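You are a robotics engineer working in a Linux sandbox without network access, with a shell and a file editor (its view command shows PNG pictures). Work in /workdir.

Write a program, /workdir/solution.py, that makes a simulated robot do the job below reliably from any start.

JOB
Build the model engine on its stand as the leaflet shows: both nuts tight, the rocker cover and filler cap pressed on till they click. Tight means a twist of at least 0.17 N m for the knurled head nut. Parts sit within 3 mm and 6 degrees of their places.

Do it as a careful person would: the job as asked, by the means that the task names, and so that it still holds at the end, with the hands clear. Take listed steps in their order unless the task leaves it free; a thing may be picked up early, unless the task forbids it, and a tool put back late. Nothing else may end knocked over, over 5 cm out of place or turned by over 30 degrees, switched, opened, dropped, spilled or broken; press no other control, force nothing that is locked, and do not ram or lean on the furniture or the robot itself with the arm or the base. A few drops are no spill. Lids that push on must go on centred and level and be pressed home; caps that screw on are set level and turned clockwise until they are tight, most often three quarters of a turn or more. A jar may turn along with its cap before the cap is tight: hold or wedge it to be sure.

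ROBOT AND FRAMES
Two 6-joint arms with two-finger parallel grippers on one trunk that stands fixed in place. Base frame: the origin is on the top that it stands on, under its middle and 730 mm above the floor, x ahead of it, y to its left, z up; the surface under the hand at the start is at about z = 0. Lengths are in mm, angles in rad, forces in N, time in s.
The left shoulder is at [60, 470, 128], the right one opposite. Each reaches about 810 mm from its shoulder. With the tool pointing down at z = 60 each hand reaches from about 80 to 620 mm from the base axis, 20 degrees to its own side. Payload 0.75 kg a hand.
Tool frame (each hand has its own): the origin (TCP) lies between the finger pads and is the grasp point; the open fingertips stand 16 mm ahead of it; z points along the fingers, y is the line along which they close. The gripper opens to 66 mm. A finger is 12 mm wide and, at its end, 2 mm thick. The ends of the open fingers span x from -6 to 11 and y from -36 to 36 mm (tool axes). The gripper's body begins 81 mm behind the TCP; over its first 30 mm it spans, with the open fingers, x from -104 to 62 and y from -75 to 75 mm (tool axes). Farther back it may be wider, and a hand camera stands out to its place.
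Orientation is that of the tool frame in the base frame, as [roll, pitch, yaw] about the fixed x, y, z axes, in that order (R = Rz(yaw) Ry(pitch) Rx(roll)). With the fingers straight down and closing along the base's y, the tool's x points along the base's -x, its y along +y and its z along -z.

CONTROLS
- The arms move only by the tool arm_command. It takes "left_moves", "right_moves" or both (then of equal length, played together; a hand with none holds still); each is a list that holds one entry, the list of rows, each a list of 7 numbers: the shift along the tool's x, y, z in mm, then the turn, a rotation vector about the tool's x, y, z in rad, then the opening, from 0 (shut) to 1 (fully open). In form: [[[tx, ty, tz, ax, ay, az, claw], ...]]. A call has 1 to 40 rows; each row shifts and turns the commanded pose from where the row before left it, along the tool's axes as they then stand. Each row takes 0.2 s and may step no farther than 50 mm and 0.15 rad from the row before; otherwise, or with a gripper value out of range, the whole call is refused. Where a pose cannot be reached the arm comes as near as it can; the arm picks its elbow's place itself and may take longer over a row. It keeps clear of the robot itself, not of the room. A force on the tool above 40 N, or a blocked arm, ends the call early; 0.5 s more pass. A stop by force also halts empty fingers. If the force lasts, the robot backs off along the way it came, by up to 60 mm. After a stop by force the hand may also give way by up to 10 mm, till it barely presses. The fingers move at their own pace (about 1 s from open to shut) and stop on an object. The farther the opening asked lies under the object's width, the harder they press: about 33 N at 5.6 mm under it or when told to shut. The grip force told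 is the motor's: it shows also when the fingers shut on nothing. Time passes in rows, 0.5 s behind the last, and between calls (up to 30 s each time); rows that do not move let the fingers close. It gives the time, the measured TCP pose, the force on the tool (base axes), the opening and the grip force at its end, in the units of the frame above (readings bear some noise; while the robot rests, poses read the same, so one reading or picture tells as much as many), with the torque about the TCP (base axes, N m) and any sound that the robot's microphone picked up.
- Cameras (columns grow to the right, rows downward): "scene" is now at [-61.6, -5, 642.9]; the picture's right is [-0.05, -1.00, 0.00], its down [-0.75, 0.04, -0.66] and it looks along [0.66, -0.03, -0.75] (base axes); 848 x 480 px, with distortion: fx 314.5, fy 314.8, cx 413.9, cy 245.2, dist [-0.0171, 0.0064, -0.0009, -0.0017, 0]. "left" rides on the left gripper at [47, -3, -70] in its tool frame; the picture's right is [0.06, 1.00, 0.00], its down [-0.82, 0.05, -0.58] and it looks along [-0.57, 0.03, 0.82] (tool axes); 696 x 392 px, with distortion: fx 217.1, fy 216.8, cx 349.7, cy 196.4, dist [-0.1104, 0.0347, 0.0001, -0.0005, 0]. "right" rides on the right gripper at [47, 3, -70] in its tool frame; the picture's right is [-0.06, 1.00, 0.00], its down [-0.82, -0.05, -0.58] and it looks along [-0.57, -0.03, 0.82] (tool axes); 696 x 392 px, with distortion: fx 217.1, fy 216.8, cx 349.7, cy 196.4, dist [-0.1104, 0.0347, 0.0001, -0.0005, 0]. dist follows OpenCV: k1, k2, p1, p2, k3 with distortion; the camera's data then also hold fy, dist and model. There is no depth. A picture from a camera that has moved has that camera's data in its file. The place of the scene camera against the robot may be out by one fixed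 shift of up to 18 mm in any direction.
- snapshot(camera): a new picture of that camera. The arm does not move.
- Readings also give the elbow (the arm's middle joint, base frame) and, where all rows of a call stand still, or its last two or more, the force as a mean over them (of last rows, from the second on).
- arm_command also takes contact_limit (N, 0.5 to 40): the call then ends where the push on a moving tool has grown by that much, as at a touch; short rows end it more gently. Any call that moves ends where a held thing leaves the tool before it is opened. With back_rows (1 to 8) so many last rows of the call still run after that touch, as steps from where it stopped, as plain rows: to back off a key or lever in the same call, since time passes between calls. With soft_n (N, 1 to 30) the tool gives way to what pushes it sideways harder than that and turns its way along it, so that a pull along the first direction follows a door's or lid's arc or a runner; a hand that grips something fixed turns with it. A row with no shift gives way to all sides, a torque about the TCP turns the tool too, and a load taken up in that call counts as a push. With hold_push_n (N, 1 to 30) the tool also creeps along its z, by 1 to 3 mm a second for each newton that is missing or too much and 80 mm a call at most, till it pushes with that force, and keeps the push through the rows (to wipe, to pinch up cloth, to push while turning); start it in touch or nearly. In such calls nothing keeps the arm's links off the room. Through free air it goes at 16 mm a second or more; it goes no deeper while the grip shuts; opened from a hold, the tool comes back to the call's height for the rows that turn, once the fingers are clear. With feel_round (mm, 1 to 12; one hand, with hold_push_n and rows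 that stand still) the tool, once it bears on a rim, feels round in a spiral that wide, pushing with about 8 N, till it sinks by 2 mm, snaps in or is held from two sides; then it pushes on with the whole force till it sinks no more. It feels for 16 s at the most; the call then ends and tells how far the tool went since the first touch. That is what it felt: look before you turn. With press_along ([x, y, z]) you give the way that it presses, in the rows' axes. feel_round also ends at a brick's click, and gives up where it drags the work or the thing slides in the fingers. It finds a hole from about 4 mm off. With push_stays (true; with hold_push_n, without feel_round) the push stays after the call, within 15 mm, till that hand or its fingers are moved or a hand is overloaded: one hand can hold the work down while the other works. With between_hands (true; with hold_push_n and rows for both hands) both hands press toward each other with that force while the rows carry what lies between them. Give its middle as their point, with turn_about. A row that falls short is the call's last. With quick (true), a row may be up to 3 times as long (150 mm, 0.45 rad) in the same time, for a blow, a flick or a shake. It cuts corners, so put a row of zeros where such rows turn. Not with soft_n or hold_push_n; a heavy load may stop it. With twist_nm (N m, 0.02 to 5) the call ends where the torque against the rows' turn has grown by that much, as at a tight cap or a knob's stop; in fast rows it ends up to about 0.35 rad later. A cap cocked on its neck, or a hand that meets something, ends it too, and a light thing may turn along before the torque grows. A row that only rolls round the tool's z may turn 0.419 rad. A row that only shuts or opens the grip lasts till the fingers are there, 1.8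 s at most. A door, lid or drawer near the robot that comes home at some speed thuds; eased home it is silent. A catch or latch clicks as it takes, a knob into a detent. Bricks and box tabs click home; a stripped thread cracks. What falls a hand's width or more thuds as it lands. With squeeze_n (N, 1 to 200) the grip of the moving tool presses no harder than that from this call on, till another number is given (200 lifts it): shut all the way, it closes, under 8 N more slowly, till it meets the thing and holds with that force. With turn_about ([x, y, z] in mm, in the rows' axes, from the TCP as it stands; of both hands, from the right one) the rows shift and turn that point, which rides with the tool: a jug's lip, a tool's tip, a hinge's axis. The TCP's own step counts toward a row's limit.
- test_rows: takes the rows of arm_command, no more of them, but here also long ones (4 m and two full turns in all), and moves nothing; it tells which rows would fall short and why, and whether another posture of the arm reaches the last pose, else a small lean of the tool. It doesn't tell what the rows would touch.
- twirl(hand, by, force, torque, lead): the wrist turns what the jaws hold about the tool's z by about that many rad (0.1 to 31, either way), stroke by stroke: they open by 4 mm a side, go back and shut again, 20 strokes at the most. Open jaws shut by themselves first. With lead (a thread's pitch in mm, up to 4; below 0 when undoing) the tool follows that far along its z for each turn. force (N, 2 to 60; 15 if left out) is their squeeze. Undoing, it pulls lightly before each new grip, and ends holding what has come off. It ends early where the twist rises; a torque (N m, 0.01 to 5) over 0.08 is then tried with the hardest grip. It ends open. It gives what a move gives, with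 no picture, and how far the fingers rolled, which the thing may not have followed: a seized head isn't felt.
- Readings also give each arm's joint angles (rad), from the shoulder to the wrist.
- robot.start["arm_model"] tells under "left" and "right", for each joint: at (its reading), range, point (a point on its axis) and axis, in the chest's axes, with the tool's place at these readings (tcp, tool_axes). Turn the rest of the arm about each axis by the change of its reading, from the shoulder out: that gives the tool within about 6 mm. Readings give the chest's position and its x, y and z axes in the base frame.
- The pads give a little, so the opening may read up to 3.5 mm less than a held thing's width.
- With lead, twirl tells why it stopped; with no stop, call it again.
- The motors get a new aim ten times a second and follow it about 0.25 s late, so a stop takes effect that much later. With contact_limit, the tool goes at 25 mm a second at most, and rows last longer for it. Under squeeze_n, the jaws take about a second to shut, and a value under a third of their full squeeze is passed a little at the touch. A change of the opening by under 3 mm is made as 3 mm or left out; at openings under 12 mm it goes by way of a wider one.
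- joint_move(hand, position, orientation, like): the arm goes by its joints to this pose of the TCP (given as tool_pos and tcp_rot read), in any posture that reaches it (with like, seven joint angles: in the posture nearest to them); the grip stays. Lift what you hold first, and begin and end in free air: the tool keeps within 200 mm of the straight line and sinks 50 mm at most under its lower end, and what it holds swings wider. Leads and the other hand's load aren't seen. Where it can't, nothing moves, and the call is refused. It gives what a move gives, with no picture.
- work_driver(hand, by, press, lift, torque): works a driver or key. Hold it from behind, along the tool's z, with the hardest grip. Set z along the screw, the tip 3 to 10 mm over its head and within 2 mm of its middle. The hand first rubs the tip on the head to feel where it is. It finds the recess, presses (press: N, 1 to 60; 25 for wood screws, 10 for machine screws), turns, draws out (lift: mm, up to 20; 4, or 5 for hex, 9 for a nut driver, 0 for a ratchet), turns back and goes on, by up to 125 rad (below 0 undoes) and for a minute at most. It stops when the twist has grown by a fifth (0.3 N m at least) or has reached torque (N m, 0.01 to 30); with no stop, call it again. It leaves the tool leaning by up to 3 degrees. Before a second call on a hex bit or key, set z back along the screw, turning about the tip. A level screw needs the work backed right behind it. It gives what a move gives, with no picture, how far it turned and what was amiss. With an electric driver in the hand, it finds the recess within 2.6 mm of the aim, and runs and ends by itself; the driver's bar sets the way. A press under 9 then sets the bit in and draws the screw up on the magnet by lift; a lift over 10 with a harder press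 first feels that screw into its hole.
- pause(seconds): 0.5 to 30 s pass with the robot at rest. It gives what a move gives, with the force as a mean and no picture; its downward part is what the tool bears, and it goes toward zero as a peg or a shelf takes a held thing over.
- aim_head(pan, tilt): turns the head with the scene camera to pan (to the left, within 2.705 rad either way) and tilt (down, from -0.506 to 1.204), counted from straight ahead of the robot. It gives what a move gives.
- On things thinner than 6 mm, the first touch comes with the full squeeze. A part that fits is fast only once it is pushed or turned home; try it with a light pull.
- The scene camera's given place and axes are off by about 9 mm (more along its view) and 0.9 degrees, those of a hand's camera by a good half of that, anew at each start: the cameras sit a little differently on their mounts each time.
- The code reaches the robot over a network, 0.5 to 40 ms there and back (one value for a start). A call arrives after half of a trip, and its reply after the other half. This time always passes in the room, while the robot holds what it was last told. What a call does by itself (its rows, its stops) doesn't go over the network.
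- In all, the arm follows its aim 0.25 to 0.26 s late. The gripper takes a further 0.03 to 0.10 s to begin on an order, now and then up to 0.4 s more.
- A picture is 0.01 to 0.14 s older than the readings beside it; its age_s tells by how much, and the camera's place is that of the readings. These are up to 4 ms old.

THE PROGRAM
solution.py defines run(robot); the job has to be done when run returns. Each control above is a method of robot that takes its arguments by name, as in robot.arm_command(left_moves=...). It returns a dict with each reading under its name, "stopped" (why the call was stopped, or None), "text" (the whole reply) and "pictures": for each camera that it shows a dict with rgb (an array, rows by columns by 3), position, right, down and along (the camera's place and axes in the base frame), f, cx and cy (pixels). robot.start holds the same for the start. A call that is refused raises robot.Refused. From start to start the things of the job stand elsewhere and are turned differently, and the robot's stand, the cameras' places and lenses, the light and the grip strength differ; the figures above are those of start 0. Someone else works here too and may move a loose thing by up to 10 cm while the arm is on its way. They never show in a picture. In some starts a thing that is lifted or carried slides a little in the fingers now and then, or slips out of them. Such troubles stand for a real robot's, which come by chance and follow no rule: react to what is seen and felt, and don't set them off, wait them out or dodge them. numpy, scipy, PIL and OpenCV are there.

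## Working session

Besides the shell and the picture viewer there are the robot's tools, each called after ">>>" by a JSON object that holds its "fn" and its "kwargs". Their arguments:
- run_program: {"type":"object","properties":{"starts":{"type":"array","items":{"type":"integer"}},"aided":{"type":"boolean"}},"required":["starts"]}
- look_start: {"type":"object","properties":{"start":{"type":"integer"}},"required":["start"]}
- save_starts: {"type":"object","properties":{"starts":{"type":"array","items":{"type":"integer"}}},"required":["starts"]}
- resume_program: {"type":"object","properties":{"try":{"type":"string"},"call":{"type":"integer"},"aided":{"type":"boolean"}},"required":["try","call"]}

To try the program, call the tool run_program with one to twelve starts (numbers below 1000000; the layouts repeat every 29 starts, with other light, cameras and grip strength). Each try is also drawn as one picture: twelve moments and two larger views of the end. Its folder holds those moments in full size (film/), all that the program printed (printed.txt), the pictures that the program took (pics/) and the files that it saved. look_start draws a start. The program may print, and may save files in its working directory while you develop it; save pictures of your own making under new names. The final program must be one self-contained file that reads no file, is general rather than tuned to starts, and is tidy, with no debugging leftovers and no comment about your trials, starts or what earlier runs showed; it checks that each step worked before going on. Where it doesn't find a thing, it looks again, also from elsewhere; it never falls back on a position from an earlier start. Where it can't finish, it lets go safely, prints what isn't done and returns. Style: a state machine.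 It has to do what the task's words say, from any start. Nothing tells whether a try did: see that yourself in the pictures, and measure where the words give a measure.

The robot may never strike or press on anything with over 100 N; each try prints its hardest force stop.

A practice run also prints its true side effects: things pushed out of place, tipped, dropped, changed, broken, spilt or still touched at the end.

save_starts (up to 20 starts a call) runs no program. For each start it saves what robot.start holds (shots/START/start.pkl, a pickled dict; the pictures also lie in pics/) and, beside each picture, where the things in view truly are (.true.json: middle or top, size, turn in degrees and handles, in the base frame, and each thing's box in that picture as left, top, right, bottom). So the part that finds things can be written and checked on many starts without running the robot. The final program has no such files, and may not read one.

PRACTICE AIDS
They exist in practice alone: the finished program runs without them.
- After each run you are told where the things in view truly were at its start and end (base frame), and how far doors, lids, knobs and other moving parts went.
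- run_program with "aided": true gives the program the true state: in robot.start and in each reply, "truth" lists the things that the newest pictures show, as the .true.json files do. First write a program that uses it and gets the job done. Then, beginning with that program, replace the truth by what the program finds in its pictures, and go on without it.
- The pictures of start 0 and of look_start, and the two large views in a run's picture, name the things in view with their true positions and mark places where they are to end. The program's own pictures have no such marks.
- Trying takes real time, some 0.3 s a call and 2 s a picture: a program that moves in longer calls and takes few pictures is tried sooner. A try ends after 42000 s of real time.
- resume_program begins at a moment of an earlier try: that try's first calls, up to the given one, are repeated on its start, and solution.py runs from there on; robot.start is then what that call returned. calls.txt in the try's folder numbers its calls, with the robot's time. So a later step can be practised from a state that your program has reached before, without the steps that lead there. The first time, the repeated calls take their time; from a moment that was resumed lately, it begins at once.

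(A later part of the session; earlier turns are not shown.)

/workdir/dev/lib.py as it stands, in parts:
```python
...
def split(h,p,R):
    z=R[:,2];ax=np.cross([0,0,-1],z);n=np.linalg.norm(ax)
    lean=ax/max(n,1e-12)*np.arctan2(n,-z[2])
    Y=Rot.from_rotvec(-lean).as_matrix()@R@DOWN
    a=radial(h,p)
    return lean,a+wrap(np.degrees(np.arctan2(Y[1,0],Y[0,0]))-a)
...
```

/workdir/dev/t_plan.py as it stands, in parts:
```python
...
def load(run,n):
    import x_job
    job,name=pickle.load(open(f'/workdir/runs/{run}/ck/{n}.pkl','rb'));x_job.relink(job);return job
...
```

```bash
cd /workdir && cat dev/poses.py; ls runs/054_start420/pics | wc -l; ls runs/054_start420/pics | grep png | sed -n '1,5p'; sed -n '1,3p' runs/054_start420/calls.txt | cut -c1-200; cat src/c_kit.py
```

```text
# poses.py RUN [a-b] : tool poses at the hand pictures of a run (without a range: only those near a limit)
import sys,json,glob,pickle
sys.path[:0]=['/workdir/dev','/workdir/src']
from m_job import *
np.set_printoptions(suppress=True,precision=1,linewidth=200)
R='/workdir/runs/'+sys.argv[1]
L=[l.split() for l in open(R+'/calls.txt')];snaps=[int(l[0]) for l in L if l[-1]=='snapshot']
F=sorted((f for f in glob.glob(R+'/pics/*.png') if '/000_' not in f),key=lambda f:int(f.split('/')[-1].split('_')[0]));F=dict(zip(snaps[::-1],F[::-1]))
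class Fake: start=pickle.load(open('/workdir/shots/5000/start.pkl','rb'))
World.check_mount=lambda *a:0;w=World(Fake());A={a.side:a for a in w.arms}
rg=[int(x) for x in sys.argv[2].split('-')] if sys.argv[2:] else None
for n in sorted(F):
    side=F[n].split('_')[-1][:-4]
    if side=='scene' or (rg and not rg[0]<=n<=rg[1]): continue
    arm=A[side];t=camera_pose(json.load(open(F[n][:-3]+'json')))@inverse(arm.mount);q=arm.linkage.angles(t);s=length(apply(t,-arm.linkage.links[2]*Z)-arm.linkage.shoulder)
    if rg or s>602.5 or q[4]>2.15: print(n,side[0],t[:3,3],'stretch %.1f'%s,np.round(q,2).tolist(),'lean %.1f'%(180-tilt_of(t)/DEG))
1390
000_left.png
000_right.png
000_scene.png
004_scene.png
007_left.png
1 2.2 s joint_move
2 3.5 s joint_move
3 4.6 s aim_head
from b_shape import *
# ----------------------------------------------------------------------------
# The kit. Each part's origin is the middle of its underside; the stand's lies
# under the middle of the engine, with x away from the radiator.
# ----------------------------------------------------------------------------

BOARD_TOP, RISERS, FEET = 9.0, 8.5, 4.0
BOARD_HALF = np.array([160.0, 380.0])
STUDS, STUD_TIP = (-56.0, 56.0), 10.5  # the place of each, and the length of its thinner end
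BORES = {-37.5: 17.0, -12.5: 10.0, 12.5: 10.0, 37.5: 17.0}  # the place of each, and the height of its floor
PLATE = (-65, 65, -26, 26)
BASE_TOP, DECK_TOP, BLOCK_TOP, GASKET_TOP, HEAD_TOP, STUD_TOP = 16.0, 44.0, 86.0, 87.5, 107.5, 121.0


def board_shape():
    s = Shape()
    s.rectangle(-160, 160, -380, 380, BOARD_TOP, (50, 110), NOT_GREEN)
    return s


def fixtures_shape():
    """What is fixed to the board: the radiator's holder, the gasket's risers and a peg."""
    s = Shape()
    s.box(52, 128, 314, 346, 0, 21)
    for y in (187, 237):
        s.box(12, 48, y - 4, y + 4, 0, BOARD_TOP + RISERS)
    s.drum(44, -329, 7, 0, 23)
    return s


def leaflet_shape():
    """The card that leans back from its foot behind the board."""
    s = Shape()
    top = np.array([161.0, 0.0, 256.0])
    corners = [216 * Y, -216 * Y, top - 216 * Y, top + 216 * Y]
    for i in range(4):
        s.line(corners[i], corners[(i + 1) % 4], 40, LIGHT)
    for step in range(24):
        s.box(top[0] * step / 24, top[0], -216, 216, 0, top[2] * (step + 1) / 24)
    return s


def robot_shape():
    """The feet of the arms and of the camera's mast, in the base frame."""
    s = Shape()
    for y in (-465, 470):
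        s.drum(40, y, 122, 0, 25)
        s.drum(50, y, 75, 0, 170)
    s.drum(0, 0, 55, 0, 30)
    s.drum(-5, 0, 42, 0, 250)
    return s


def stand_shape():
    s = Shape()
    base = (-111.8, 95.8, -57.7, 57.7)
    s.box(*base, FEET, BASE_TOP)
    s.rectangle(*base, BASE_TOP, (40, 22), RED, 'far', 1.5)
    s.rectangle(*base, FEET, (40, 22), DARK, 'foot', 1.5)
    s.box(-109, -85, -33, 33, BASE_TOP, 26.2)
    s.rectangle(-109, -85, -33, 33, 26.2, (8, 22), LIGHT)
    s.rectangle(-104.4, -89.6, -28.3, 28.3, 26.2, (6, 20), DARK)
    s.drum(-52, -42, 13.6, BASE_TOP, 26.4)
    s.circle(-52, -42, 26.4, 13.6, 28, LIGHT)
    s.circle(-52, -42, 26.4, 10.0, 24, DARK)
    s.box(-66, 66, -26, 26, 40, DECK_TOP)
    s.box(-58, 58, -21, 21, BASE_TOP, DECK_TOP)
    for side in (-1, 1):
        s.line((-60, 25.8 * side, DECK_TOP), (60, 25.8 * side, DECK_TOP), 16, ANY)
        for x in (-22, 40):
            s.rectangle(x - 5.7, x + 5.7, *sorted((31.6 * side, 18 * side)), 25.6, (4, 5), LIGHT)
    for x in STUDS:
        s.drum(x, 0, 2.8, DECK_TOP, STUD_TOP)
        s.rod(x, 0, DECK_TOP, 120, 2.75, 20, ANY)
    s.box(66, 78, -27, 27, 18, 72)
    s.box(78, 92, -21, 21, 24, 66)
    s.box(-72, -66, -16, 16, 24, 82)
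    s.box(-82, -77, -23, 23, 42, 86)
    return s


def block_shape():
    s = Shape()
    s.box(*PLATE, 0, 42)
    s.rectangle(*PLATE, 42, (36, 16), RED)
    s.rectangle(*PLATE, 0.2, (30, 14), RED, 'foot')
    s.uprights(*PLATE, 0, 42, 12, RED)
    for x in BORES:
        s.circle(x, 0, 42, 10.3, 24, DARK)
    for x in STUDS:
        s.circle(x, 0, 42, 3.5, 12, DARK)
    s.patch(lattice((-50, -25, 0, 25, 50), (-19, 19), [42]), Z, SCARLET)
    for side in (-1, 1):
        s.patch(lattice((-50, -25, 0, 25, 50), [26 * side], (8, 34)), side * Y, SCARLET)
    return s


def gasket_shape():
    s = Shape()
    s.box(*PLATE, -0.5, 1.5)
    s.rectangle(*PLATE, 1.5, (36, 16), RED, 'far')
    s.rectangle(*PLATE, 0.5, (36, 16), RED, 'foot')
    for x in BORES:
        s.circle(x, 0, 1.5, 10.25, 24, ANY)
    for x in STUDS:
        s.circle(x, 0, 1.5, 3.45, 12, ANY)
    s.patch(lattice((-50, -25, 0, 25, 50), (-19, 19), [1.5]), Z, COPPER)
    return s


def head_shape():
    s = Shape()
    s.box(*PLATE, 0, 20)
    s.rectangle(*PLATE, 20, (36, 16), LIGHT)
    s.uprights(*PLATE, 0, 20, 5, ANY)
    s.rectangle(*PLATE, 0, (20, 10), ANY, 'foot')
    for x in STUDS:
        s.circle(x, 0, 20, 3.55, 14, DARK)
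    rail = (-33.4, 33.4, -11.4, 11.4)
    s.box(*rail, 19, 27)
    s.rectangle(*rail, 27, (24, 10), DARK, 'far')
    s.rectangle(*rail, 20, (24, 10), DARK, 'foot')
    s.drum(0, 44, 9.4, 8, 28)
    s.drum(0, 44, 5.3, 27, 38)
    s.rod(0, 44, 13, 28, 9.4, 8, YELLOW)
    s.rod(0, 44, 29, 38, 5.3, 4, YELLOW)
    s.circle(0, 44, 28, 9.4, 18, YELLOW, 'far')
    s.circle(0, 44, 38, 5.3, 16, ANY)
    s.box(-24, 24, 26, 40, 8, 15)
    s.drum(28, -38.5, 7.7, 3, 15.5)
    s.drum(28, -38.5, 4, 14, 27)
    s.rod(28, -38.5, 3, 15.5, 7.7, 5, RED)
    s.circle(28, -38.5, 15.5, 7.7, 18, RED, 'far')
    s.circle(28, -38.5, 27, 4, 14, ANY)
    s.box(-31, 31, -43, -26, 4, 12)
    s.patch(lattice((-45, 0, 45), (-19, 19), [20]), Z, GREY)
    s.patch((0, 44, 28) + 7 * ring(6), Z, BRASS)
    return s


def cover_shape():
    s = Shape()
    body = (-39, 39, -17, 17)
    s.box(*body, 0, 17)
    s.rectangle(*body, 17, (30, 14), RED, 'far', 1.5)
    s.rectangle(*body, 0, (30, 14), RED, 'foot', 1.5)
    s.uprights(*body, 1, 16, 5, RED, 1.5)
    s.drum(0, 0, 4.3, 16, 23)
    s.circle(0, 0, 22.6, 4.3, 16, ANY, 'far')
    s.circle(0, 0, 17, 4.3, 16, ANY, 'band')
    s.rod(0, 0, 17, 22.6, 4.3, 3, ANY)
    s.patch(lattice((-36, -8, 8, 36), (-14, 14), [17]), Z, SCARLET)
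    return s


def radiator_shape():
    s = Shape()
    tank, core = (-6.7, 6.7, -28, 28), (-6.1, 6.1, -27.1, 27.1)
    s.box(*tank, 73.5, 86.5)
    s.drum(0, 0, 4, 85, 90)
    s.rectangle(*tank, 86.5, (6, 22), YELLOW, 'far', 2)
    s.rectangle(*tank, 73.5, (6, 22), YELLOW, 'foot', 2)
    s.uprights(*tank, 74.5, 85.5, 4, YELLOW, 2)
    s.box(*core, 0, 75)
    s.uprights(*core, 13, 73.5, 16, ANY)
    s.rectangle(*core, 12, (4, 16), BLUE, 'foot')
    s.box(*tank, 1, 11)
    s.rectangle(*tank, 0, (4, 16), YELLOW, 'foot', 2)
    s.patch(lattice([0], (-22, -11, 11, 22), [86.5]), Z, BRASS)
    return s


def piston_shape():
    s = Shape()
    s.drum(0, 0, 10, 0, 23.6)
    s.circle(0, 0, 23.4, 5.46, 24, DARK)
    s.circle(0, 0, 24, 9.9, 28, ANY, 'far', 1.0)
    s.circle(0, 0, 21.4, 9.9, 24, LIGHT, 'band')
    s.rod(0, 0, 1, 23, 9.7, 6, ANY)
    s.circle(0, 0, 0, 9.9, 16, ANY, 'foot', 1.0)
    s.circle(0, 0, 0, 9.1, 32, LIGHT, 'under')
    s.circle(0, 0, 15.8, 9.9, 16, DARK, 'band')
    s.patch(24 * Z + 2.5 * ring(8), Z, BROWN)
    s.sleeve((5, 12), 10, GREY)
    return s


def crown_shape():
    """All that shows of a piston in its bore."""
    s = Shape()
    s.drum(0, 0, 10, 0, 23.6)
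    s.circle(0, 0, 23.4, 5.46, 24, DARK)
    return s


def lying_piston_shape():
    """Polished faces that stand upright mirror the table, so a fallen part shows other edges."""
    s = Shape()
    s.drum(0, 0, 9, 0, 23.6)
    s.rod(0, 0, 0, 16, 9.6, 10, LIGHT)
    for z, count, ink in ((0.5, 32, LIGHT), (16.2, 20, DARK), (21.5, 20, LIGHT)):
        s.circle(0, 0, z, 9.5, count, ink, 'band')
    s.circle(0, 0, 23.5, 9.5, 32, DARK, 'end')
    s.circle(0, 0, 24.1, 5.46, 24, DARK)
    s.sleeve((5, 12), 10, GREY)
    s.ribs = np.arange(15.5, 21.5, 0.5)
    return s


def filter_shape():
    s = Shape()
    s.drum(0, 0, 9.8, 0, 31)
    s.drum(0, 0, 7, 29, 34)
    s.circle(0, 0, 33.7, 9.6, 28, BLUE, 'far', 3.5)
    s.rod(0, 0, 1, 18, 9.6, 8, BLUE)
    s.rod(0, 0, 24.3, 30, 9.6, 4, BLUE)
    s.circle(0, 0, 24.3, 9.7, 24, DARK, 'band')
    s.circle(0, 0, 18.1, 10, 24, LIGHT, 'band')
    s.circle(0, 0, 0.3, 9.6, 24, BLUE, 'foot', 1.0)
    s.patch(34 * Z + 3 * ring(4), Z, NAVY)
    s.sleeve((4, 13, 28), 9.7, NAVY)
    return s


def nut_shape():
    s = Shape()
    s.drum(0, 0, 11.4, 4, 14)
    s.drum(0, 0, 6.5, 0, 6)
    s.circle(0, 0, 14, 11.4, 32, YELLOW, 'far', 0.5)
    s.circle(0, 0, 14, 3.07, 16, DARK)
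    s.rod(0, 0, 5, 13, 11.45, 4, YELLOW)
    s.circle(0, 0, 4.1, 11.4, 28, YELLOW, 'foot', 0.5)
    s.circle(0, 0, 0, 3.0, 16, DARK, 'under')
    s.circle(0, 0, 0, 6.5, 16, ANY, 'band')
    s.patch(14 * Z + 8 * ring(6), Z, BRASS)
    s.patch(4 * Z + 9 * ring(6), -Z, BRASS)
    s.sleeve([9], 11.3, BRASS)
    return s


def cap_shape():
    s = Shape()
    s.drum(0, 0, 8.4, 0, 13.5)
    s.circle(0, 0, 14, 8.2, 28, YELLOW, 'far', 1.5)
    s.rod(0, 0, 2, 12, 8.3, 6, YELLOW)
    s.circle(0, 0, 1.2, 8.3, 28, YELLOW, 'foot', 0.5)
    s.circle(0, 0, 0, 4.3, 16, DARK, 'under')
    s.patch(14 * Z + np.vstack([0 * ring(4), 4 * ring(4)]), Z, BRASS)
    s.sleeve([7], 8.3, BRASS)
    return s


def stack_shape():
    s = Shape()
    s.drum(0, 0, 7.5, 0, 22)
    s.drum(0, 0, 9, 20, 45)
    s.drum(0, 0, 5.5, 43, 60)
    s.circle(0, 0, 60, 4.1, 18, DARK)
    s.circle(0, 0, 60, 5.55, 18, ANY, 'far')
    s.rod(0, 0, 50, 60, 5.55, 4, ANY)
    s.rod(0, 0, 21, 45, 8.9, 10, ANY)
    s.circle(0, 0, 45, 9, 24, ANY)
    s.rod(0, 0, 0, 16, 7.45, 6, ANY)
    s.circle(0, 0, 0, 7.45, 14, ANY, 'foot')
    s.sleeve((8, 28, 38, 55), 5.5, GREY)
    return s


def lying_stack_shape():
    s = Shape()
    s.drum(0, 0, 5, 0, 60)
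    for low, high, r in ((0, 16, 6.7), (21, 45, 7.7), (50, 60, 4.8)):
        s.rod(0, 0, low, high, r, (high - low) // 2, LIGHT)
    s.circle(0, 0, 0, 7, 20, LIGHT, 'band')
    s.circle(0, 0, 60, 5, 20, DARK, 'end')
    s.circle(0, 0, 60, 4.1, 18, DARK)
    s.sleeve((8, 28, 38, 55), 5.5, GREY)
    s.ribs = np.r_[16:21:0.5, 45:50:0.5]
    return s


def cleaner_shape():
    s = Shape()
    s.drum(0, 0, 20.2, 0, 15)
    s.drum(0, 0, 12, 13, 17)
    s.circle(0, 0, 14.7, 21, 48, ANY, 'far', 1.0)
    s.circle(0, 0, 13.4, 21, 48, LIGHT, 'band')
    s.circle(0, 0, 0, 20.2, 36, DARK, 'foot')
    s.rod(0, 0, 0, 12, 20.2, 4, DARK)
    s.patch(16 * Z + 15 * ring(10), Z, GREY)
    s.sleeve([6], 20, GREY)
    return s


TIP, WIDEST = 16.5, 66.0
FINGER_TIP = np.array([[8.5, 0.3, 17.1], [-1.5, 0.0, 16.2]])
FINGER_ROOT = np.array([[18.6, 25.5, -36.5], [-25.4, 6.7, -49.2]])
FINGER_WINDOW = np.array([[5.3, 4.9, -20.9], [9.5, 6.9, -43.0], [21.8, 7.2, -55.8], [2.8, 6.9, -55.9]])


def fingers_shape(width):
    """The outlines of both fingers in the tool frame, as their own camera sees them."""
    s = Shape()
    for a, b, count in ((FINGER_ROOT[0], FINGER_TIP[0], 24), (*FINGER_TIP, 6), (FINGER_TIP[1], FINGER_ROOT[1], 24),
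                        (*FINGER_WINDOW[:2], 8), (*FINGER_WINDOW[2:], 8)):
        a, b = a + Y * width / 2, b + Y * width / 2
        s.line(a, b, count, DARK)
        s.line(b * (1, -1, 1), a * (1, -1, 1), count, DARK)
    return s


def finger_points(width, side, back=0.0):
    """Points over one finger, which widens and thickens from its tip; back widens it away from the camera."""
    depth, across, through = lattice(np.r_[0:20:4, 20:64:7, 95], np.linspace(0, 1, 5), np.linspace(0, 1, 3)).T
    low, high = np.maximum(-1.5 - back - 0.365 * depth, -27), np.interp(depth, (0, 53, 66), (8.5, 18.6, 28))
    inner, outer = 0.1 * depth, np.interp(depth, (0, 54), (2, 26))
    return np.c_[low + (high - low) * across, side * (width / 2 + inner + (outer - inner) * through), TIP - depth]


def palm_shape():
    """The gripper behind its fingers: rail, camera, bracket and wrist."""
    s = Shape()
    s.box(-38, 30, -77, 77, -102, -78)
    s.box(30, 62, -13, 13, -90, -66)
    s.box(-106, -38, -24, 24, -138, -95)
    s.box(-36, 36, -36, 36, -225, -102)
    return s


@cache
def hand_points(width):
    return np.vstack([finger_points(width, -1, 3), finger_points(width, 1, 3), palm_shape().filling(14)])


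@dataclass(eq=False)
class Kind:
    """What there is to know of one sort of part."""
    name: str
    shape: Shape
    height: float
    ways: int               # in how many turns about z it looks the same
    width: float = 0        # between the fingers
    pinch: float = 0        # the height at which they take it
    lowest: float = 0       # how far down its side their tips may reach
    host: str = ''          # what it goes onto
    seats: tuple = ()       # its places there
    depth: float = 0        # how far it slides in
    rest: float = 0         # how far over its seat it is let go
    force: float = 0        # how hard it may be pushed to make it start
    clicks: bool = False
    squeeze: float = 200
    lying: Shape = None
    sunk: Shape = None

    @cached_property
    def size(self):
        return length(self.shape.corners[:, :2]).max()

    @property
    def spans_studs(self):
        return self.size > STUDS[1]

    @property
    def has_holder(self):
        return self.name in ('gasket', 'radiator')

    def shape_at(self, world):
        return self.lying if self.lying and abs(world[2, 2]) < 0.7 else self.shape

    @cached_property
    def alike(self):
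        return [spin(2 * np.pi * i / self.ways) for i in range(self.ways)]

    def most_like(self, world, model):
        """Of the poses that look the same as a given one, the nearest to a model."""
        if self.ways == ROUND:
            return pose(world[:3, 3], rot(swing(model[:3, 2], world[:3, 2])) @ model[:3, :3])
        return max((world @ turn for turn in self.alike), key=lambda m: m[:3, 0] @ model[:3, 0])


def on_studs(height, xs=(0,)):
    return dict(host='stand', seats=tuple((x, 0, height) for x in xs), depth=STUD_TOP - height)


ROUND = 24
KINDS = [  # in the order of the leaflet
    Kind('radiator', radiator_shape(), 90, 2, 56, 79, 74, 'stand', ((-97, 0, BASE_TOP),), 10.3, force=10),
    Kind('oil filter', filter_shape(), 34, ROUND, 20, 25, 20, 'stand', ((-52, -42, BASE_TOP),), 10.6, force=20),
    Kind('block', block_shape(), 42, 2, 52, 31, 21, **on_studs(DECK_TOP)),
    Kind('piston', piston_shape(), 24, ROUND, 20, 16, 11, 'block', tuple((x, 0, 17) for x in BORES), 25, rest=15,
         force=20, lying=lying_piston_shape(), sunk=crown_shape()),
    Kind('gasket', gasket_shape(), 1.5, 2, 52, 0.7, -7.5, **on_studs(BLOCK_TOP), rest=12, squeeze=12),
    Kind('head', head_shape(), 27, 1, 23, 24, 20, **on_studs(GASKET_TOP), squeeze=22),
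    Kind('nut', nut_shape(), 14, ROUND, 23, 9, 3, **on_studs(HEAD_TOP, STUDS), rest=6.3),
    Kind('rocker cover', cover_shape(), 17, 2, 34, 9, 3, 'head', ((0, 0, 20),), 7, force=20, clicks=True),
    Kind('filler cap', cap_shape(), 14, ROUND, 17, 7, 3, 'rocker cover', ((0, 0, 17),), 6, force=20, clicks=True),
    Kind('exhaust stack', stack_shape(), 60, ROUND, 18, 33, 25, 'head', ((28, -38.5, 15.5),), 11.5,
         force=20, lying=lying_stack_shape()),
    Kind('air cleaner', cleaner_shape(), 18, ROUND, 41, 8, 3, 'head', ((0, 44, 28),), 10, force=20),
]
STAND = Kind('stand', stand_shape(), 60, 1, 52, 42, 36)
BOARD = Kind('board', board_shape(), BOARD_TOP, 2)
LEAFLET = Kind('leaflet', leaflet_shape(), 256, 1)
PALM, FIXTURES, ROBOT = palm_shape(), fixtures_shape(), robot_shape()
```

```bash
cd /workdir && cat src/k_scout.py
```

```text
from j_plan import *
# ----------------------------------------------------------------------------
# Looking about: the survey, the arms' calibration, and the search for parts
# ----------------------------------------------------------------------------


@dataclass(eq=False)
class Lead:
    """Something unexplained, and from where it was seen."""
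    strength: float
    place: np.ndarray
    eye: np.ndarray

    def as_top_of(self, kind):
        """Where a tall part's middle is, if its top was all that showed."""
        ray = self.eye - self.place
        return self.place + ray / ray[2] * (BOARD_TOP + kind.height - self.place[2]) - kind.height / 2 * Z


class Scout:
    def __init__(self, world):
        self.world, self.leads, self.blanks, self.doubtful = world, [], [], {}
        self.unseen = np.ones(CELLS.shape[:2], np.float32)

    def missing(self, large=False):
        parts = [part for part in [self.world.stand] + self.world.parts if not part.found]
        return list(dict.fromkeys(part.kind for part in parts if not large or part.kind.ways != ROUND))

    def sought(self):
        return list(dict.fromkeys(self.missing() + [part.kind for part in self.doubtful]))

    def vacancy(self, sighting):
        """The part that a sighting may be: a missing one, or else one that was seen far less clearly."""
        parts = [part for part in [self.world.stand] + self.world.parts if not part.found]
        parts += [part for part in sorted(self.doubtful, key=self.doubtful.get)
                  if self.doubtful[part] < sighting.merit - 0.1]
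        return next((part for part in parts if part.kind is sighting.kind), None)

    def adopt(self, view, sighting):
        world, part, sigma = self.world, self.vacancy(sighting), sighting.sigma
        self.doubtful.pop(part, None)
        overlooked = length(sighting.middle - part.middle) < 5 and sighting.world[:3, 2] @ part.world[:3, 2] > 0.85
        part.need = max(part.need - 0.07, 0.26) if overlooked else Part.need
        if np.ptp(world.floor_at(apply(sighting.world, 1.2 * part.kind.shape.corners))):
            sigma = np.hypot(sigma, spread(3 if part.kind.ways == ROUND else 1.5, (1.2, 1.2, 0)))
        if enter(view, part, sighting.world, sigma):
            if sighting.merit < 0.5:
                self.doubtful[part] = sighting.merit
            into = inverse(part.world)
            self.leads = [lead for lead in self.leads if not part.kind.shape.hides(
                apply(into, [lead.place + 15 * unit(lead.place - lead.eye)]), apply(into, lead.eye), 6)[0]]
        return part

    def survey(self, pan):
        """Finds the board, the leaflet and the large parts with the scene camera."""
        world = self.world
        world.robot.aim_head(pan=pan, tilt=1.0)
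        data = world.robot.snapshot(camera='scene')['pictures']['scene']
        world.scene.put(GROUND, camera_pose(data), spread((11, 10, 13), 0.85))
        view = View(world, world.scene, data)
        if not (view.track(world.board) if world.board.found else find_board(view)):
            return
        find_leaflet(view)
        for part in world.present():
            if part.kind.ways != ROUND:
                view.track(part)
        self.find_large(view)

    def find_large(self, view):
        for kind in sorted(self.missing(True), key=lambda kind: -kind.size):
            finder, sightings = Finder(view), []
            for _, place in finder.spots(np.clip(0.7 * kind.size, 28, 50))[:14]:
                sightings += finder.sight([kind], place)
                if any(sighting.merit > 0.75 for sighting in sightings):
                    break
            best = max(sightings, key=lambda sighting: sighting.merit, default=None)
            if best and best.merit > 0.42:
                self.adopt(view, best)

    def calibrate(self, arm):
        """Learns an arm's errors by looking at known parts in several postures; tells in how many it saw them."""
        world, shoulder, seen = self.world, arm.linkage.shoulder, 0
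        near = min((part for part in world.present() if part.name in ('stand', 'block', 'head')),
                   key=lambda part: length(part.middle - shoulder))
        for part, turn, lean, height in ((near, -70, 0, 150), (near, 60, 0, 135), (world.stand, 100, 25, 190),
                                         (world.stand, 0, 20, 190), (world.stand, -100, 25, 190)):
            out = unit((part.middle - shoulder) * (1, 1, 0))
            axes = rot(bearing(out) * Z) @ rot(-lean * DEG * Y) @ rot(turn * DEG * Z) @ DOWN
            place = part.middle * (1, 1, 0) + height * (Z - 0.7 * np.tan(lean * DEG) * out)
            fly(world, arm, lifted(arm, pose(place, axes)))
            seen += any(fit.good for fit in world.look(arm, (part, SHIFTED)).fits.values())
            if not turn:
                world.check_mount(arm, world.robot.snapshot(camera=arm.side)['pictures'][arm.side])
        return seen

    def note(self, finder):
        """Keeps what a picture leaves unexplained, and what it shows to be bare."""
        self.unseen *= 1 - finder.bare() * (0.6 if finder.view.camera is self.world.scene else 0.9)
        for strength, place in finder.spots(20):
            if all(length(place - old) > 18 for old in self.blanks + [lead.place for lead in self.leads]):
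                self.leads.append(Lead(strength, place, finder.eye[:3, 3]))

    def notice_absent(self, view):
        """Takes a loose part as missing where a picture should show it well and does not."""
        absent = [part for part, fit in view.fits.items() if part in self.world.present() and not part.mounted
                  and fit.count > 100 and fit.share < 0.2]
        for part in absent:
            part.found = False
        return bool(absent)

    def overview(self):
        park(self.world)
        view = self.world.look(None, (self.world.board, None))
        self.notice_absent(view)
        self.find_large(view)
        self.note(Finder(view))

    def search(self, most):
        """Inspects so many places at most, till no part is missing, and all clear leads while one is in doubt."""
        self.leads, self.blanks, self.doubtful, overviews = [], [], {}, 0
        self.unseen[:] = 1
        for _ in range(most + 1 + most // 5):
            if not self.missing() and not (self.doubtful and self.clear_leads()):
                break
            if len(self.blanks) >= 5 * overviews:
                self.overview()
                overviews += 1
            else:
                self.inspect(self.next_lead())

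    def clear_leads(self):
        return [lead for lead in self.leads if lead.strength > 0.2]

    def next_lead(self):
        """The clear lead nearest to where a part was lost; failing that, the place that has been seen least."""
        world = self.world
        lost = next((part.middle for part in world.parts if not part.found and part.local[:3, 3].any()), 3000 * Y)
        if clear := self.clear_leads():
            return min(clear, key=lambda lead: length((lead.place - lost)[:2]) - 300 * min(lead.strength, 0.35))
        cells = apply(world.board.world, CELLS)
        beyond = np.maximum((np.abs(CELLS[..., :2]) - BOARD_HALF).max(2), 0)
        chance = self.unseen * (Relief(world).clearance(cells) > 8) * np.exp(-(beyond / 70) ** 2)
        chance *= 1 + 4 * np.exp(-(length((cells - lost)[..., :2]) / 100) ** 2)
        chance = cv2.GaussianBlur(chance, (0, 0), 12 / CELL)
        faint = max(self.leads, key=lambda lead: lead.strength, default=None)
        if faint and faint.strength > 0.25 * chance.max():
            return faint
        place = cells[np.unravel_index(chance.argmax(), chance.shape)]
        return Lead(0, place, place + Z)

    def inspect(self, lead):
        """Looks at a place, from several sides where in doubt, and adopts the missing part that is there."""
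        world, place, finders, guesses, best = self.world, lead.place, [], [], None
        self.leads = [other for other in self.leads if length(other.place - place) > 10]
        self.unseen[length(apply(world.board.world, CELLS) - place) < 20] *= 0.3
        crowded = any(length(other.place - place) < 90 for other in self.clear_leads())
        tallest = max(kind.height for kind in self.sought())
        for least, margin in ((0.55, 0.12), (0.36, 0.06), (0.31, 0)):
            lowest = 55 if best and best.kind.height < 40 and not crowded else max(85, tallest + 25)
            view = visit(world, place, (world.board, None), lowest=lowest, unlike=[old.eye[:3, 3] for old in finders])
            if not view:
                break
            if self.notice_absent(view):
                self.leads.append(lead)
                return self.overview()
            finder = Finder(view)
            finders.append(finder)
            spots = [spot for _, spot in finder.spots(20) if length(spot - place) < 35]
            spot = next((spot for spot in spots if length(spot - place) < 25), spots[0] if spots else place)
            guesses += distinct(finder.sight_near(self.sought(), spot))[:5]
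            for kind in self.sought():
                if kind.height > 40 and all(guess.merit < 0.45 for guess in guesses):
                    guesses += [guess for guess in finder.sight([kind], lead.as_top_of(kind)) if guess.merit > 0.36]
            guesses = ranked([agreed(finders, guess) for guess in guesses]) if finders[1:] else best_first(guesses)
            if not guesses or (guesses[0].merit < 0.3 and not spots):
                break
            best = guesses[0]
            rivals = [guess.merit for guess in guesses
                      if length(guess.middle - best.middle) < 15 and not guess.rests_like(best)]
            print('   sight', [(g.kind.name, round(tilt_of(g.world) / DEG), round(float(g.merit), 2)) for g in guesses[:4]])  # DEBUG
            if best.merit >= max(least, max(rivals, default=0) + margin) and (best.sigma is LEVEL or finders[1:]):
                if self.vacancy(best) and self.adopt(view, best).found:
                    return self.note(Finder(view))
            if best.merit > 0.36:
                place = np.r_[best.middle[:2], place[2]]
        self.blanks.append(lead.place)
        for finder in finders[:1]:
            self.note(finder)


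def agreed(finders, guess):
    """A sighting as several pictures rate it together."""
    verdicts = [finder.judge(guess, 3) for finder in finders]
    return replace(verdicts[-1], merit=np.mean([verdict.merit for verdict in verdicts]),
                   span=sum(verdict.span for verdict in verdicts))
```

```bash
cd /workdir && python3 - <<'E'
import glob,json,numpy as np
R='runs/054_start420'
F=sorted((f for f in glob.glob(R+'/pics/*.json') if '/000_' not in f and 'true' not in f),key=lambda f:int(f.split('/')[-1].split('_')[0]))
L=[l.split() for l in open(R+'/calls.txt')];snaps=[(int(l[0]),float(l[1])) for l in L if l[-1]=='snapshot']
p=np.array([484,-56,21.])
for (n,t),f in list(zip(snaps[::-1],F[::-1]))[::-1]:
    d=json.load(open(f))
    if 'scene' in f or t<480: continue
    v=p-np.array(d['position']);a=v@np.array(d['along'])
    u=v@np.array(d['right'])/a;w=v@np.array(d['down'])/a
    if a>0 and abs(u)<1.2 and abs(w)<.8 and np.linalg.norm(v)<260: print(n,t,f.split('/')[-1],np.round(d['position']),round(np.linalg.norm(v)),round(u,2),round(w,2))
E
```

```text
479 483.9 511_left.json [383.  40. 181.] 212 0.69 -0.57
482 489.0 514_left.json [383.  37. 179.] 209 0.69 -0.52
484 493.3 516_left.json [382.  36. 172.] 204 0.71 -0.5
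487 496.5 519_left.json [382.  37. 213.] 236 0.61 -0.6
510 520.6 543_right.json [439.  -5. 270.] 258 0.26 -0.23
529 552.8 563_left.json [434.  92. 146.] 200 -0.4 -0.18
532 559.9 566_right.json [387. -73. 167.] 176 0.15 -0.02
534 566.4 568_right.json [ 491. -114.  167.] 157 -0.26 -0.4
536 572.0 570_right.json [ 332. -191.  160.] 246 -0.04 -0.27
538 575.3 572_right.json [ 380. -128.  181.] 204 -0.14 -0.32
541 582.7 576_left.json [387.  52. 177.] 213 0.03 -0.25
543 589.0 578_left.json [486. -12. 182.] 167 -0.01 -0.38
545 595.6 580_left.json [382.  72. 179.] 228 -0.03 -0.21
548 603.0 583_right.json [ 420. -118.  167.] 171 -0.01 -0.08
550 607.5 585_right.json [434. -26. 172.] 162 0.16 -0.24
552 614.9 588_right.json [ 510. -114.  171.] 163 -0.16 -0.29
556 625.5 592_left.json [435. 111. 147.] 215 -0.48 -0.15
562 644.0 598_left.json [534.  74. 177.] 209 0.45 -0.09
564 650.3 600_left.json [432.  68. 147.] 184 -0.29 -0.24
567 658.2 604_right.json [442. -75. 116.] 106 -0.21 -0.58
569 661.2 606_right.json [ 460. -150.  169.] 177 0.33 -0.17
572 668.9 609_left.json [420. -10. 130.] 135 0.23 -0.76
575 676.6 612_right.json [ 400. -203.  129.] 201 0.38 -0.31
577 680.4 614_right.json [416. -98. 177.] 176 -0.13 -0.18
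580 688.0 617_left.json [378.  38. 177.] 210 0.13 -0.27
582 694.3 620_left.json [478. -29. 177.] 159 -0.12 -0.43
585 705.4 623_right.json [ 446. -131.  165.] 167 0.19 -0.14
587 708.6 625_right.json [ 388. -183.  128.] 192 0.2 -0.29
590 716.6 628_left.json [405.  12. 129.] 150 0.17 -0.54
594 726.1 632_right.json [ 448. -167.  147.] 171 0.44 -0.37
597 733.9 635_left.json [443.   4. 129.] 130 -0.04 -0.78
602 745.3 640_right.json [ 555. -144.  173.] 190 -0.21 0.06
604 751.5 642_right.json [ 464. -173.  169.] 190 0.48 -0.14
606 757.4 644_right.json [ 571. -149.  138.] 173 -0.49 0.05
610 771.0 649_right.json [ 467. -254.  169.] 248 0.92 -0.09
612 777.0 651_right.json [ 578. -249.  140.] 246 -0.84 0.23
614 783.5 653_right.json [ 438. -274.  119.] 244 1.05 -0.11
618 791.8 657_right.json [ 360. -119.  178.] 210 -0.27 -0.27
620 798.1 659_right.json [470. -65. 179.] 159 0.25 -0.49
623 810.9 663_left.json [461.  58. 217.] 228 0.13 -0.43
635 845.2 675_right.json [408. -87. 148.] 151 -0.28 -0.46
638 853.3 678_left.json [432. 151. 164.] 257 0.24 0.33
641 861.0 682_right.json [ 428. -141.  168.] 179 0.16 -0.05
643 866.6 684_right.json [488. -49. 140.] 119 -0.0 -0.56
645 875.2 686_right.json [ 517. -140.  139.] 149 -0.26 -0.05
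649 885.8 690_right.json [ 447. -151.  147.] 162 0.34 -0.41
651 891.2 692_right.json [ 556. -116.  146.] 156 -0.13 0.13
654 902.5 695_left.json [452.   3.  98.] 103 -0.15 -0.63
663 931.3 705_right.json [405. -54. 178.] 175 -0.52 -0.74
666 941.9 708_left.json [506.  70. 147.] 179 0.59 -0.25
683 990.4 726_right.json [454. -96. 149.] 137 0.04 -0.7
686 998.4 729_left.json [449.  59.  98.] 143 -0.45 -0.36
689 1009.3 732_right.json [560. -54. 145.] 145 0.25 0.2
695 1024.3 738_right.json [ 423. -170.  166.] 194 0.28 0.04
697 1026.9 740_right.json [ 444. -187.  151.] 188 0.5 -0.32
699 1032.5 742_right.json [ 555. -163.  148.] 180 -0.36 0.15
750 1155.8 794_left.json [448. 124. 145.] 221 -0.63 -0.17
756 1166.7 801_right.json [395. -71. 176.] 180 -0.42 -0.59
758 1172.9 803_right.json [505.  -5. 146.] 137 0.71 -0.11
764 1190.9 809_right.json [ 489. -200.  167.] 205 0.76 -0.22
767 1197.8 812_left.json [449. 159. 146.] 252 -0.77 -0.12
772 1207.4 817_right.json [ 454. -123.  147.] 146 0.21 -0.55
775 1215.2 820_left.json [456.  30.  99.] 120 -0.36 -0.51
785 1232.0 830_left.json [434.  93. 144.] 200 -0.41 -0.16
791 1250.9 836_left.json [533.  53. 176.] 196 0.37 -0.1
794 1261.7 839_right.json [388. -73. 167.] 175 0.14 -0.03
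796 1265.6 841_right.json [ 369. -138.  179.] 212 -0.14 -0.26
799 1273.0 844_left.json [374.  46. 175.] 215 0.11 -0.23
801 1279.4 846_left.json [475. -20. 181.] 164 -0.08 -0.45
805 1287.1 850_left.json [383.  72. 179.] 227 -0.04 -0.21
808 1294.6 854_right.json [ 380. -110.  176.] 194 -0.24 -0.35
810 1301.0 856_right.json [489. -57. 177.] 156 0.29 -0.34
812 1307.9 858_right.json [ 419. -118.  168.] 172 -0.01 -0.08
816 1316.4 862_right.json [ 386. -125.  179.] 198 -0.13 -0.34
819 1323.9 865_left.json [394.  59. 174.] 211 -0.04 -0.24
822 1331.6 868_right.json [ 461. -154.  168.] 178 0.38 -0.16
825 1339.3 871_left.json [422. -12. 128.] 131 0.23 -0.78
828 1347.2 874_right.json [ 396. -203.  129.] 202 0.36 -0.29
830 1350.6 876_right.json [ 453. -138.  167.] 170 0.26 -0.16
833 1358.6 879_left.json [411.   5. 128.] 143 0.17 -0.6
836 1366.6 882_right.json [ 463. -174.  166.] 189 0.49 -0.12
842 1378.3 888_right.json [ 448. -168.  148.] 173 0.43 -0.36
844 1383.9 890_right.json [ 556. -136.  146.] 165 -0.25 0.14
847 1394.8 893_left.json [443.   2. 126.] 127 -0.04 -0.78
850 1402.7 896_right.json [ 469. -260.  166.] 251 0.98 -0.06
852 1408.7 898_right.json [ 576. -247.  139.] 243 -0.83 0.23
860 1427.3 906_right.json [ 441. -154.  167.] 181 0.28 -0.07
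862 1433.0 908_right.json [503. -61. 142.] 122 -0.17 -0.65
864 1441.8 910_right.json [ 528. -152.  139.] 158 -0.23 0.04
866 1446.6 913_right.json [433. -89. 150.] 142 -0.14 -0.61
870 1455.4 917_right.json [ 366. -121.  178.] 207 -0.24 -0.29
872 1461.8 919_right.json [470. -64. 178.] 158 0.27 -0.49
875 1474.5 922_left.json [462.  59. 214.] 226 0.14 -0.42
877 1480.2 924_left.json [397.  38. 179.] 204 0.04 -0.33
880 1488.1 927_right.json [437. -93. 134.] 128 -0.07 -0.13
882 1494.2 929_right.json [527. -62. 138.] 124 -0.02 -0.28
887 1508.7 934_left.json [458.  61. 116.] 153 -0.49 -0.22
889 1513.8 936_left.json [541.  57. 139.] 174 0.03 0.15
891 1519.5 938_left.json [407.  75. 149.] 199 -0.17 -0.17
894 1527.3 942_right.json [407. -84. 148.] 151 -0.3 -0.46
900 1539.5 948_right.json [406. -50. 176.] 174 -0.55 -0.78
903 1550.3 951_left.json [506.  68. 148.] 179 0.58 -0.25
912 1580.0 960_right.json [ 448. -149.  147.] 161 0.34 -0.41
914 1585.7 962_right.json [ 554. -115.  146.] 155 -0.14 0.13
917 1597.2 965_left.json [451.   3.  98.] 102 -0.15 -0.61
920 1605.8 968_right.json [ 423. -135.  165.] 175 0.1 -0.04
922 1611.8 970_right.json [481. -40. 141.] 121 0.07 -0.48
924 1620.8 973_right.json [ 509. -129.  140.] 142 -0.27 -0.14
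931 1637.4 980_right.json [457. -96. 147.] 135 0.07 -0.72
934 1645.3 983_left.json [421. 150. 166.] 259 0.3 0.31
941 1667.2 990_left.json [488.  93. 166.] 208 0.64 -0.06
947 1680.5 996_right.json [388. -64. 177.] 183 -0.5 -0.6
993 1787.3 1042_right.json [ 387. -198.  165.] 224 -0.53 0.12
995 1791.2 1044_right.json [ 445. -187.  149.] 188 0.51 -0.32
997 1796.8 1046_right.json [ 556. -162.  148.] 181 -0.35 0.15
1001 1811.5 1050_right.json [ 415. -153.  151.] 176 0.16 -0.27
1003 1817.1 1052_right.json [478. -61. 152.] 132 -0.17 -0.35
1005 1825.9 1054_right.json [ 537. -122.  138.] 145 -0.08 -0.03
1027 1872.2 1076_right.json [ 468. -164.  168.] 184 0.45 -0.17
1029 1875.0 1078_right.json [391. -40. 170.] 177 -0.08 -0.03
1031 1880.2 1080_right.json [ 453. -103.  169.] 158 -0.26 -0.38
1033 1884.4 1082_right.json [ 365. -136.  181.] 215 -0.16 -0.26
1035 1887.9 1084_right.json [ 410. -114.  170.] 176 -0.07 -0.08
1037 1892.8 1086_right.json [ 505. -113.  169.] 160 -0.19 -0.32
1040 1902.5 1089_left.json [380.  23. 177.] 204 0.18 -0.32
1043 1910.6 1092_right.json [ 430. -167.  148.] 177 0.32 -0.29
1046 1918.3 1095_left.json [426.   9. 127.] 137 0.04 -0.64
1048 1920.6 1097_left.json [443.  29. 131.] 145 -0.21 -0.67
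1051 1928.5 1100_right.json [ 468. -130.  118.] 123 0.44 -0.48
1053 1934.6 1102_right.json [ 562. -104.  147.] 155 -0.07 0.18
1057 1946.2 1106_right.json [ 478. -183.  165.] 192 0.61 -0.17
1059 1949.0 1108_right.json [ 411. -226.  132.] 215 0.57 -0.34
1063 1959.1 1112_right.json [ 473. -255.  170.] 248 0.96 -0.11
1065 1965.4 1114_right.json [ 584. -247.  140.] 246 -0.8 0.26
1067 1971.8 1116_right.json [ 442. -275.  120.] 244 1.1 -0.13
1069 1975.9 1118_right.json [ 365. -109.  180.] 205 -0.3 -0.34
1071 1982.1 1120_right.json [471. -52. 179.] 158 0.35 -0.48
1074 1994.8 1123_left.json [461.  71. 217.] 235 0.18 -0.39
1079 2007.8 1128_right.json [ 383. -120.  176.] 196 -0.17 -0.33
1089 2034.3 1138_right.json [ 455. -155.  149.] 165 0.41 -0.45
1091 2039.9 1140_right.json [ 563. -125.  148.] 164 -0.17 0.18
1094 2051.4 1143_left.json [460.  -5. 101.] 98 -0.18 -0.79
1096 2056.4 1145_left.json [433. 150. 167.] 258 0.23 0.31
1099 2064.0 1148_right.json [ 419. -138.  166.] 179 0.09 -0.02
1101 2067.2 1150_right.json [385. -68. 180.] 188 -0.49 -0.58
1104 2077.9 1153_left.json [485.  60. 177.] 195 0.43 -0.42
1108 2089.8 1157_right.json [ 436. -111.  167.] 163 0.03 -0.16
1110 2094.5 1159_right.json [453. -22. 138.] 126 0.06 -0.2
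1112 2103.3 1161_right.json [531. -69. 140.] 129 -0.08 -0.26
1122 2136.4 1171_right.json [413. -78. 148.] 148 -0.32 -0.53
1126 2143.3 1175_right.json [512. -25. 147.] 133 0.52 -0.09
1129 2154.5 1178_left.json [407.  82. 148.] 202 -0.2 -0.13
1132 2162.4 1181_right.json [ 440. -161.  167.] 185 0.3 -0.04
1134 2168.1 1183_right.json [502. -70. 140.] 122 -0.2 -0.76
1136 2176.9 1185_right.json [ 526. -162.  139.] 164 -0.28 0.06
1138 2182.0 1187_right.json [ 410. -154.  152.] 180 0.14 -0.26
1142 2190.6 1191_right.json [440. -94. 148.] 140 -0.06 -0.6
1144 2193.1 1193_right.json [ 440. -180.  150.] 184 0.44 -0.31
1146 2198.8 1195_right.json [ 551. -154.  146.] 173 -0.34 0.12
1150 2213.0 1199_right.json [ 448. -143.  168.] 174 0.25 -0.14
1152 2217.7 1201_right.json [ 537. -144.  139.] 156 -0.16 0.05
1154 2224.9 1203_right.json [475. -58. 147.] 126 0.06 -0.6
1193 2311.3 1242_right.json [431. -68. 149.] 139 -0.32 -0.72
1197 2319.0 1246_right.json [376. -84. 181.] 195 -0.42 -0.47
1199 2325.3 1248_right.json [488. -21. 149.] 132 0.61 -0.29
1202 2339.3 1251_left.json [478.  40. 179.] 185 0.3 -0.46
1233 2421.9 1282_left.json [452. 138. 146.] 233 -0.7 -0.17
1238 2431.1 1287_right.json [ 453. -215.  146.] 205 0.72 -0.31
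1240 2433.6 1289_right.json [ 493. -252.  169.] 245 1.06 -0.21
1262 2482.8 1311_right.json [ 471. -165.  166.] 182 0.48 -0.19
1264 2485.6 1313_right.json [ 425. -198.  102.] 174 0.56 -0.27
1266 2491.9 1315_right.json [ 576. -135.  138.] 168 -0.41 0.08
1268 2499.7 1317_right.json [393. -42. 172.] 177 -0.06 -0.05
1270 2503.8 1319_right.json [ 362. -132.  181.] 215 -0.19 -0.26
1272 2509.2 1321_right.json [496. -84. 170.] 152 -0.09 -0.51
1274 2514.9 1323_right.json [ 412. -115.  170.] 176 -0.06 -0.07
1276 2519.9 1325_right.json [ 504. -113.  172.] 162 -0.19 -0.33
1279 2529.7 1328_left.json [378.  23. 176.] 203 0.2 -0.31
1282 2537.8 1331_right.json [ 428. -164.  147.] 176 0.3 -0.28
1290 2552.7 1339_right.json [ 475. -252.  166.] 244 0.97 -0.1
1294 2562.3 1343_right.json [ 444. -270.  120.] 239 1.09 -0.15
1296 2566.4 1345_right.json [ 364. -121.  179.] 209 -0.24 -0.29
1298 2572.7 1347_right.json [471. -64. 178.] 157 0.27 -0.48
1300 2579.2 1349_right.json [ 382. -119.  180.] 199 -0.18 -0.35
1302 2582.0 1351_right.json [ 455. -139.  150.] 157 0.32 -0.52
1305 2589.8 1354_left.json [457.  14.  99.] 109 -0.28 -0.61
1308 2601.4 1357_right.json [ 561. -105.  144.] 153 -0.07 0.18
1312 2613.6 1361_right.json [396. -73. 177.] 180 -0.41 -0.58
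1314 2620.0 1363_right.json [505.  -7. 147.] 137 0.7 -0.12
1327 2660.8 1376_left.json [433. 151. 165.] 257 0.23 0.33
1329 2665.0 1378_left.json [436.  55. 147.] 175 -0.26 -0.29
1334 2673.8 1383_right.json [445. -86. 120.] 110 -0.08 -0.56
1336 2677.0 1385_right.json [ 404. -134.  168.] 184 0.0 0.02
1338 2683.4 1387_right.json [506. -95. 139.] 126 -0.31 -0.49
1340 2692.7 1389_right.json [424. -45. 176.] 167 0.28 -0.33
1344 2704.6 1393_left.json [478.  65. 180.] 200 0.43 -0.47
1347 2715.2 1396_right.json [375. -74. 196.] 207 -0.46 -0.55
1353 2730.8 1402_right.json [ 466. -183.  167.] 194 0.55 -0.12
1355 2736.7 1404_right.json [ 571. -154.  137.] 175 -0.51 0.07
1357 2742.8 1406_right.json [ 454. -158.  148.] 166 0.42 -0.43
1359 2748.5 1408_right.json [ 560. -122.  147.] 161 -0.16 0.16
1362 2760.0 1411_left.json [456.  -5.  97.] 96 -0.14 -0.71
1365 2768.7 1414_right.json [ 449. -143.  167.] 173 0.26 -0.13
1367 2773.5 1416_right.json [473. -58. 142.] 121 0.09 -0.62
1369 2781.4 1418_right.json [ 535. -144.  136.] 154 -0.17 0.05
1371 2787.0 1420_right.json [ 398. -144.  150.] 179 0.03 -0.23
1373 2790.9 1422_right.json [424. -60. 142.] 135 0.06 -0.15
1375 2797.3 1424_right.json [ 521. -102.  137.] 130 -0.08 -0.19
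1386 2830.2 1435_right.json [ 408. -154.  147.] 177 0.14 -0.22
1397 2851.6 1446_right.json [409. -76. 148.] 149 -0.37 -0.52
1399 2857.8 1448_right.json [512. -26. 149.] 135 0.5 -0.1
1402 2869.1 1451_left.json [410.  81. 149.] 201 -0.21 -0.15
1406 2877.8 1455_right.json [ 438. -160.  166.] 185 0.29 -0.04
1408 2883.6 1457_right.json [501. -67. 141.] 121 -0.17 -0.73
1410 2892.5 1459_right.json [ 524. -158.  138.] 161 -0.28 0.06
1414 2902.2 1463_right.json [432. -69. 148.] 138 -0.3 -0.71
1417 2909.9 1466_left.json [426.  87. 146.] 199 -0.34 -0.17
1419 2916.1 1468_left.json [522.  44. 180.] 192 0.32 -0.16
1427 2933.1 1476_right.json [379. -88. 177.] 191 -0.38 -0.45
1429 2939.2 1478_right.json [484. -27. 180.] 161 0.52 -0.35
1432 2952.8 1481_left.json [482.  34. 149.] 156 0.39 -0.46
1476 3059.2 1525_left.json [459.  92. 148.] 196 -0.56 -0.28
1478 3061.7 1527_left.json [449. 155. 150.] 250 -0.74 -0.17
1482 3069.8 1531_right.json [ 393. -109.  198.] 206 -0.16 -0.1
1484 3076.2 1533_right.json [494. -60. 140.] 119 -0.0 -0.6
1486 3084.4 1535_right.json [386. -59. 142.] 155 0.05 0.08
1492 3099.0 1541_right.json [ 453. -224.  148.] 213 0.77 -0.31
1494 3102.2 1543_right.json [ 370. -101.  180.] 201 -0.33 -0.37
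1496 3108.4 1545_right.json [476. -44. 179.] 159 0.41 -0.42
1499 3119.7 1548_left.json [420. 108. 202.] 252 0.12 -0.21
1502 3128.3 1551_right.json [ 455. -188.  147.] 185 0.59 -0.37
1504 3134.0 1553_right.json [ 565. -160.  147.] 182 -0.33 0.2
1516 3159.6 1565_right.json [ 470. -163.  169.] 183 0.47 -0.19
1518 3162.4 1567_right.json [ 425. -197.  102.] 173 0.55 -0.27
1520 3168.7 1569_right.json [ 576. -134.  138.] 168 -0.4 0.08
1522 3176.2 1571_right.json [393. -41. 171.] 176 -0.07 -0.04
1524 3183.0 1573_right.json [495. -76. 137.] 118 -0.07 -0.51
1526 3188.6 1575_right.json [ 358. -144.  201.] 237 -0.15 -0.29
1528 3192.2 1577_right.json [ 409. -113.  171.] 177 -0.08 -0.08
1530 3197.3 1579_right.json [ 503. -114.  172.] 163 -0.19 -0.33
1535 3207.7 1584_left.json [378.  22. 177.] 204 0.2 -0.33
1538 3216.0 1587_right.json [ 454. -140.  148.] 155 0.33 -0.49
1540 3217.8 1589_right.json [ 432. -168.  152.] 180 0.33 -0.32
1542 3223.5 1591_right.json [ 541. -138.  148.] 162 -0.27 0.05
1545 3235.0 1594_left.json [440. -16.  99.] 97 0.13 -0.7
1549 3244.8 1598_right.json [ 453. -145.  166.] 173 0.3 -0.14
1551 3249.7 1600_right.json [478. -57. 142.] 121 0.04 -0.62
1553 3257.7 1602_right.json [ 539. -144.  138.] 157 -0.15 0.06
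1555 3262.9 1604_right.json [ 477. -254.  171.] 249 0.96 -0.13
1557 3265.7 1606_right.json [ 427. -282.  102.] 246 1.1 -0.24
1561 3277.2 1610_right.json [ 364. -108.  181.] 206 -0.32 -0.34
1563 3283.5 1612_right.json [470. -52. 179.] 159 0.35 -0.48
1566 3296.3 1615_left.json [461.  72. 216.] 235 0.18 -0.39
1571 3309.5 1620_right.json [ 380. -119.  176.] 197 -0.19 -0.33
1575 3318.2 1624_right.json [391. -63. 177.] 182 -0.5 -0.61
1587 3351.8 1636_right.json [ 431. -110.  170.] 167 -0.01 -0.16
1589 3356.6 1638_right.json [ 520. -104.  138.] 131 -0.09 -0.19
1591 3363.9 1640_right.json [451. -23. 146.] 133 0.07 -0.23
1601 3393.9 1650_right.json [ 409. -155.  147.] 177 0.14 -0.22
1608 3407.9 1657_right.json [403. -89. 177.] 179 -0.27 -0.54
1610 3414.0 1659_right.json [512. -26. 149.] 134 0.51 -0.09
1613 3424.8 1662_left.json [408.  82. 150.] 203 -0.21 -0.15
1624 3457.0 1673_left.json [428.  88. 154.] 204 -0.34 -0.21
1627 3464.7 1676_right.json [438. -52. 119.] 108 -0.51 -0.79
1629 3471.0 1678_right.json [531. -16. 147.] 140 0.55 0.07
1633 3483.0 1682_right.json [389. -93. 169.] 180 0.28 -0.06
1635 3489.7 1684_right.json [ 490. -138.  138.] 143 -0.43 -0.21
1637 3498.3 1686_right.json [461. -46. 173.] 154 0.2 -0.59
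1639 3504.7 1688_right.json [435. -94. 150.] 143 -0.09 -0.59
1641 3507.0 1690_right.json [ 452. -155.  151.] 166 0.38 -0.45
1643 3512.8 1692_right.json [ 563. -126.  147.] 164 -0.18 0.18
1646 3524.0 1695_left.json [445.   9. 129.] 132 -0.11 -0.77
1649 3532.8 1698_right.json [374. -86. 178.] 194 -0.4 -0.44
1651 3539.0 1700_right.json [481. -26. 178.] 160 0.53 -0.36
1654 3552.6 1703_left.json [479.  33. 150.] 157 0.37 -0.47
1660 3567.5 1709_right.json [ 437. -161.  166.] 185 0.29 -0.04
1662 3573.2 1711_right.json [501. -68. 141.] 122 -0.18 -0.74
1664 3582.3 1713_right.json [ 526. -159.  137.] 161 -0.27 0.06
1737 3765.0 1786_left.json [461.  79. 146.] 185 -0.53 -0.32
1744 3778.8 1793_left.json [456. 139. 146.] 234 -0.73 -0.17
1749 3788.1 1798_right.json [ 456. -185.  146.] 182 0.59 -0.37
1751 3793.8 1800_right.json [ 567. -158.  147.] 182 -0.32 0.21
1755 3808.7 1804_right.json [ 461. -114.  145.] 138 0.21 -0.63
1758 3817.0 1807_left.json [460.  40.  97.] 125 -0.47 -0.47
1761 3828.4 1810_right.json [572. -79. 147.] 155 0.08 0.24
1763 3831.2 1812_right.json [464. -46. 209.] 189 0.4 -0.5
1765 3836.2 1814_right.json [ 403. -119.  204.] 209 -0.24 -0.73
1768 3845.4 1817_left.json [431.  84. 212.] 242 0.29 -0.04
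```

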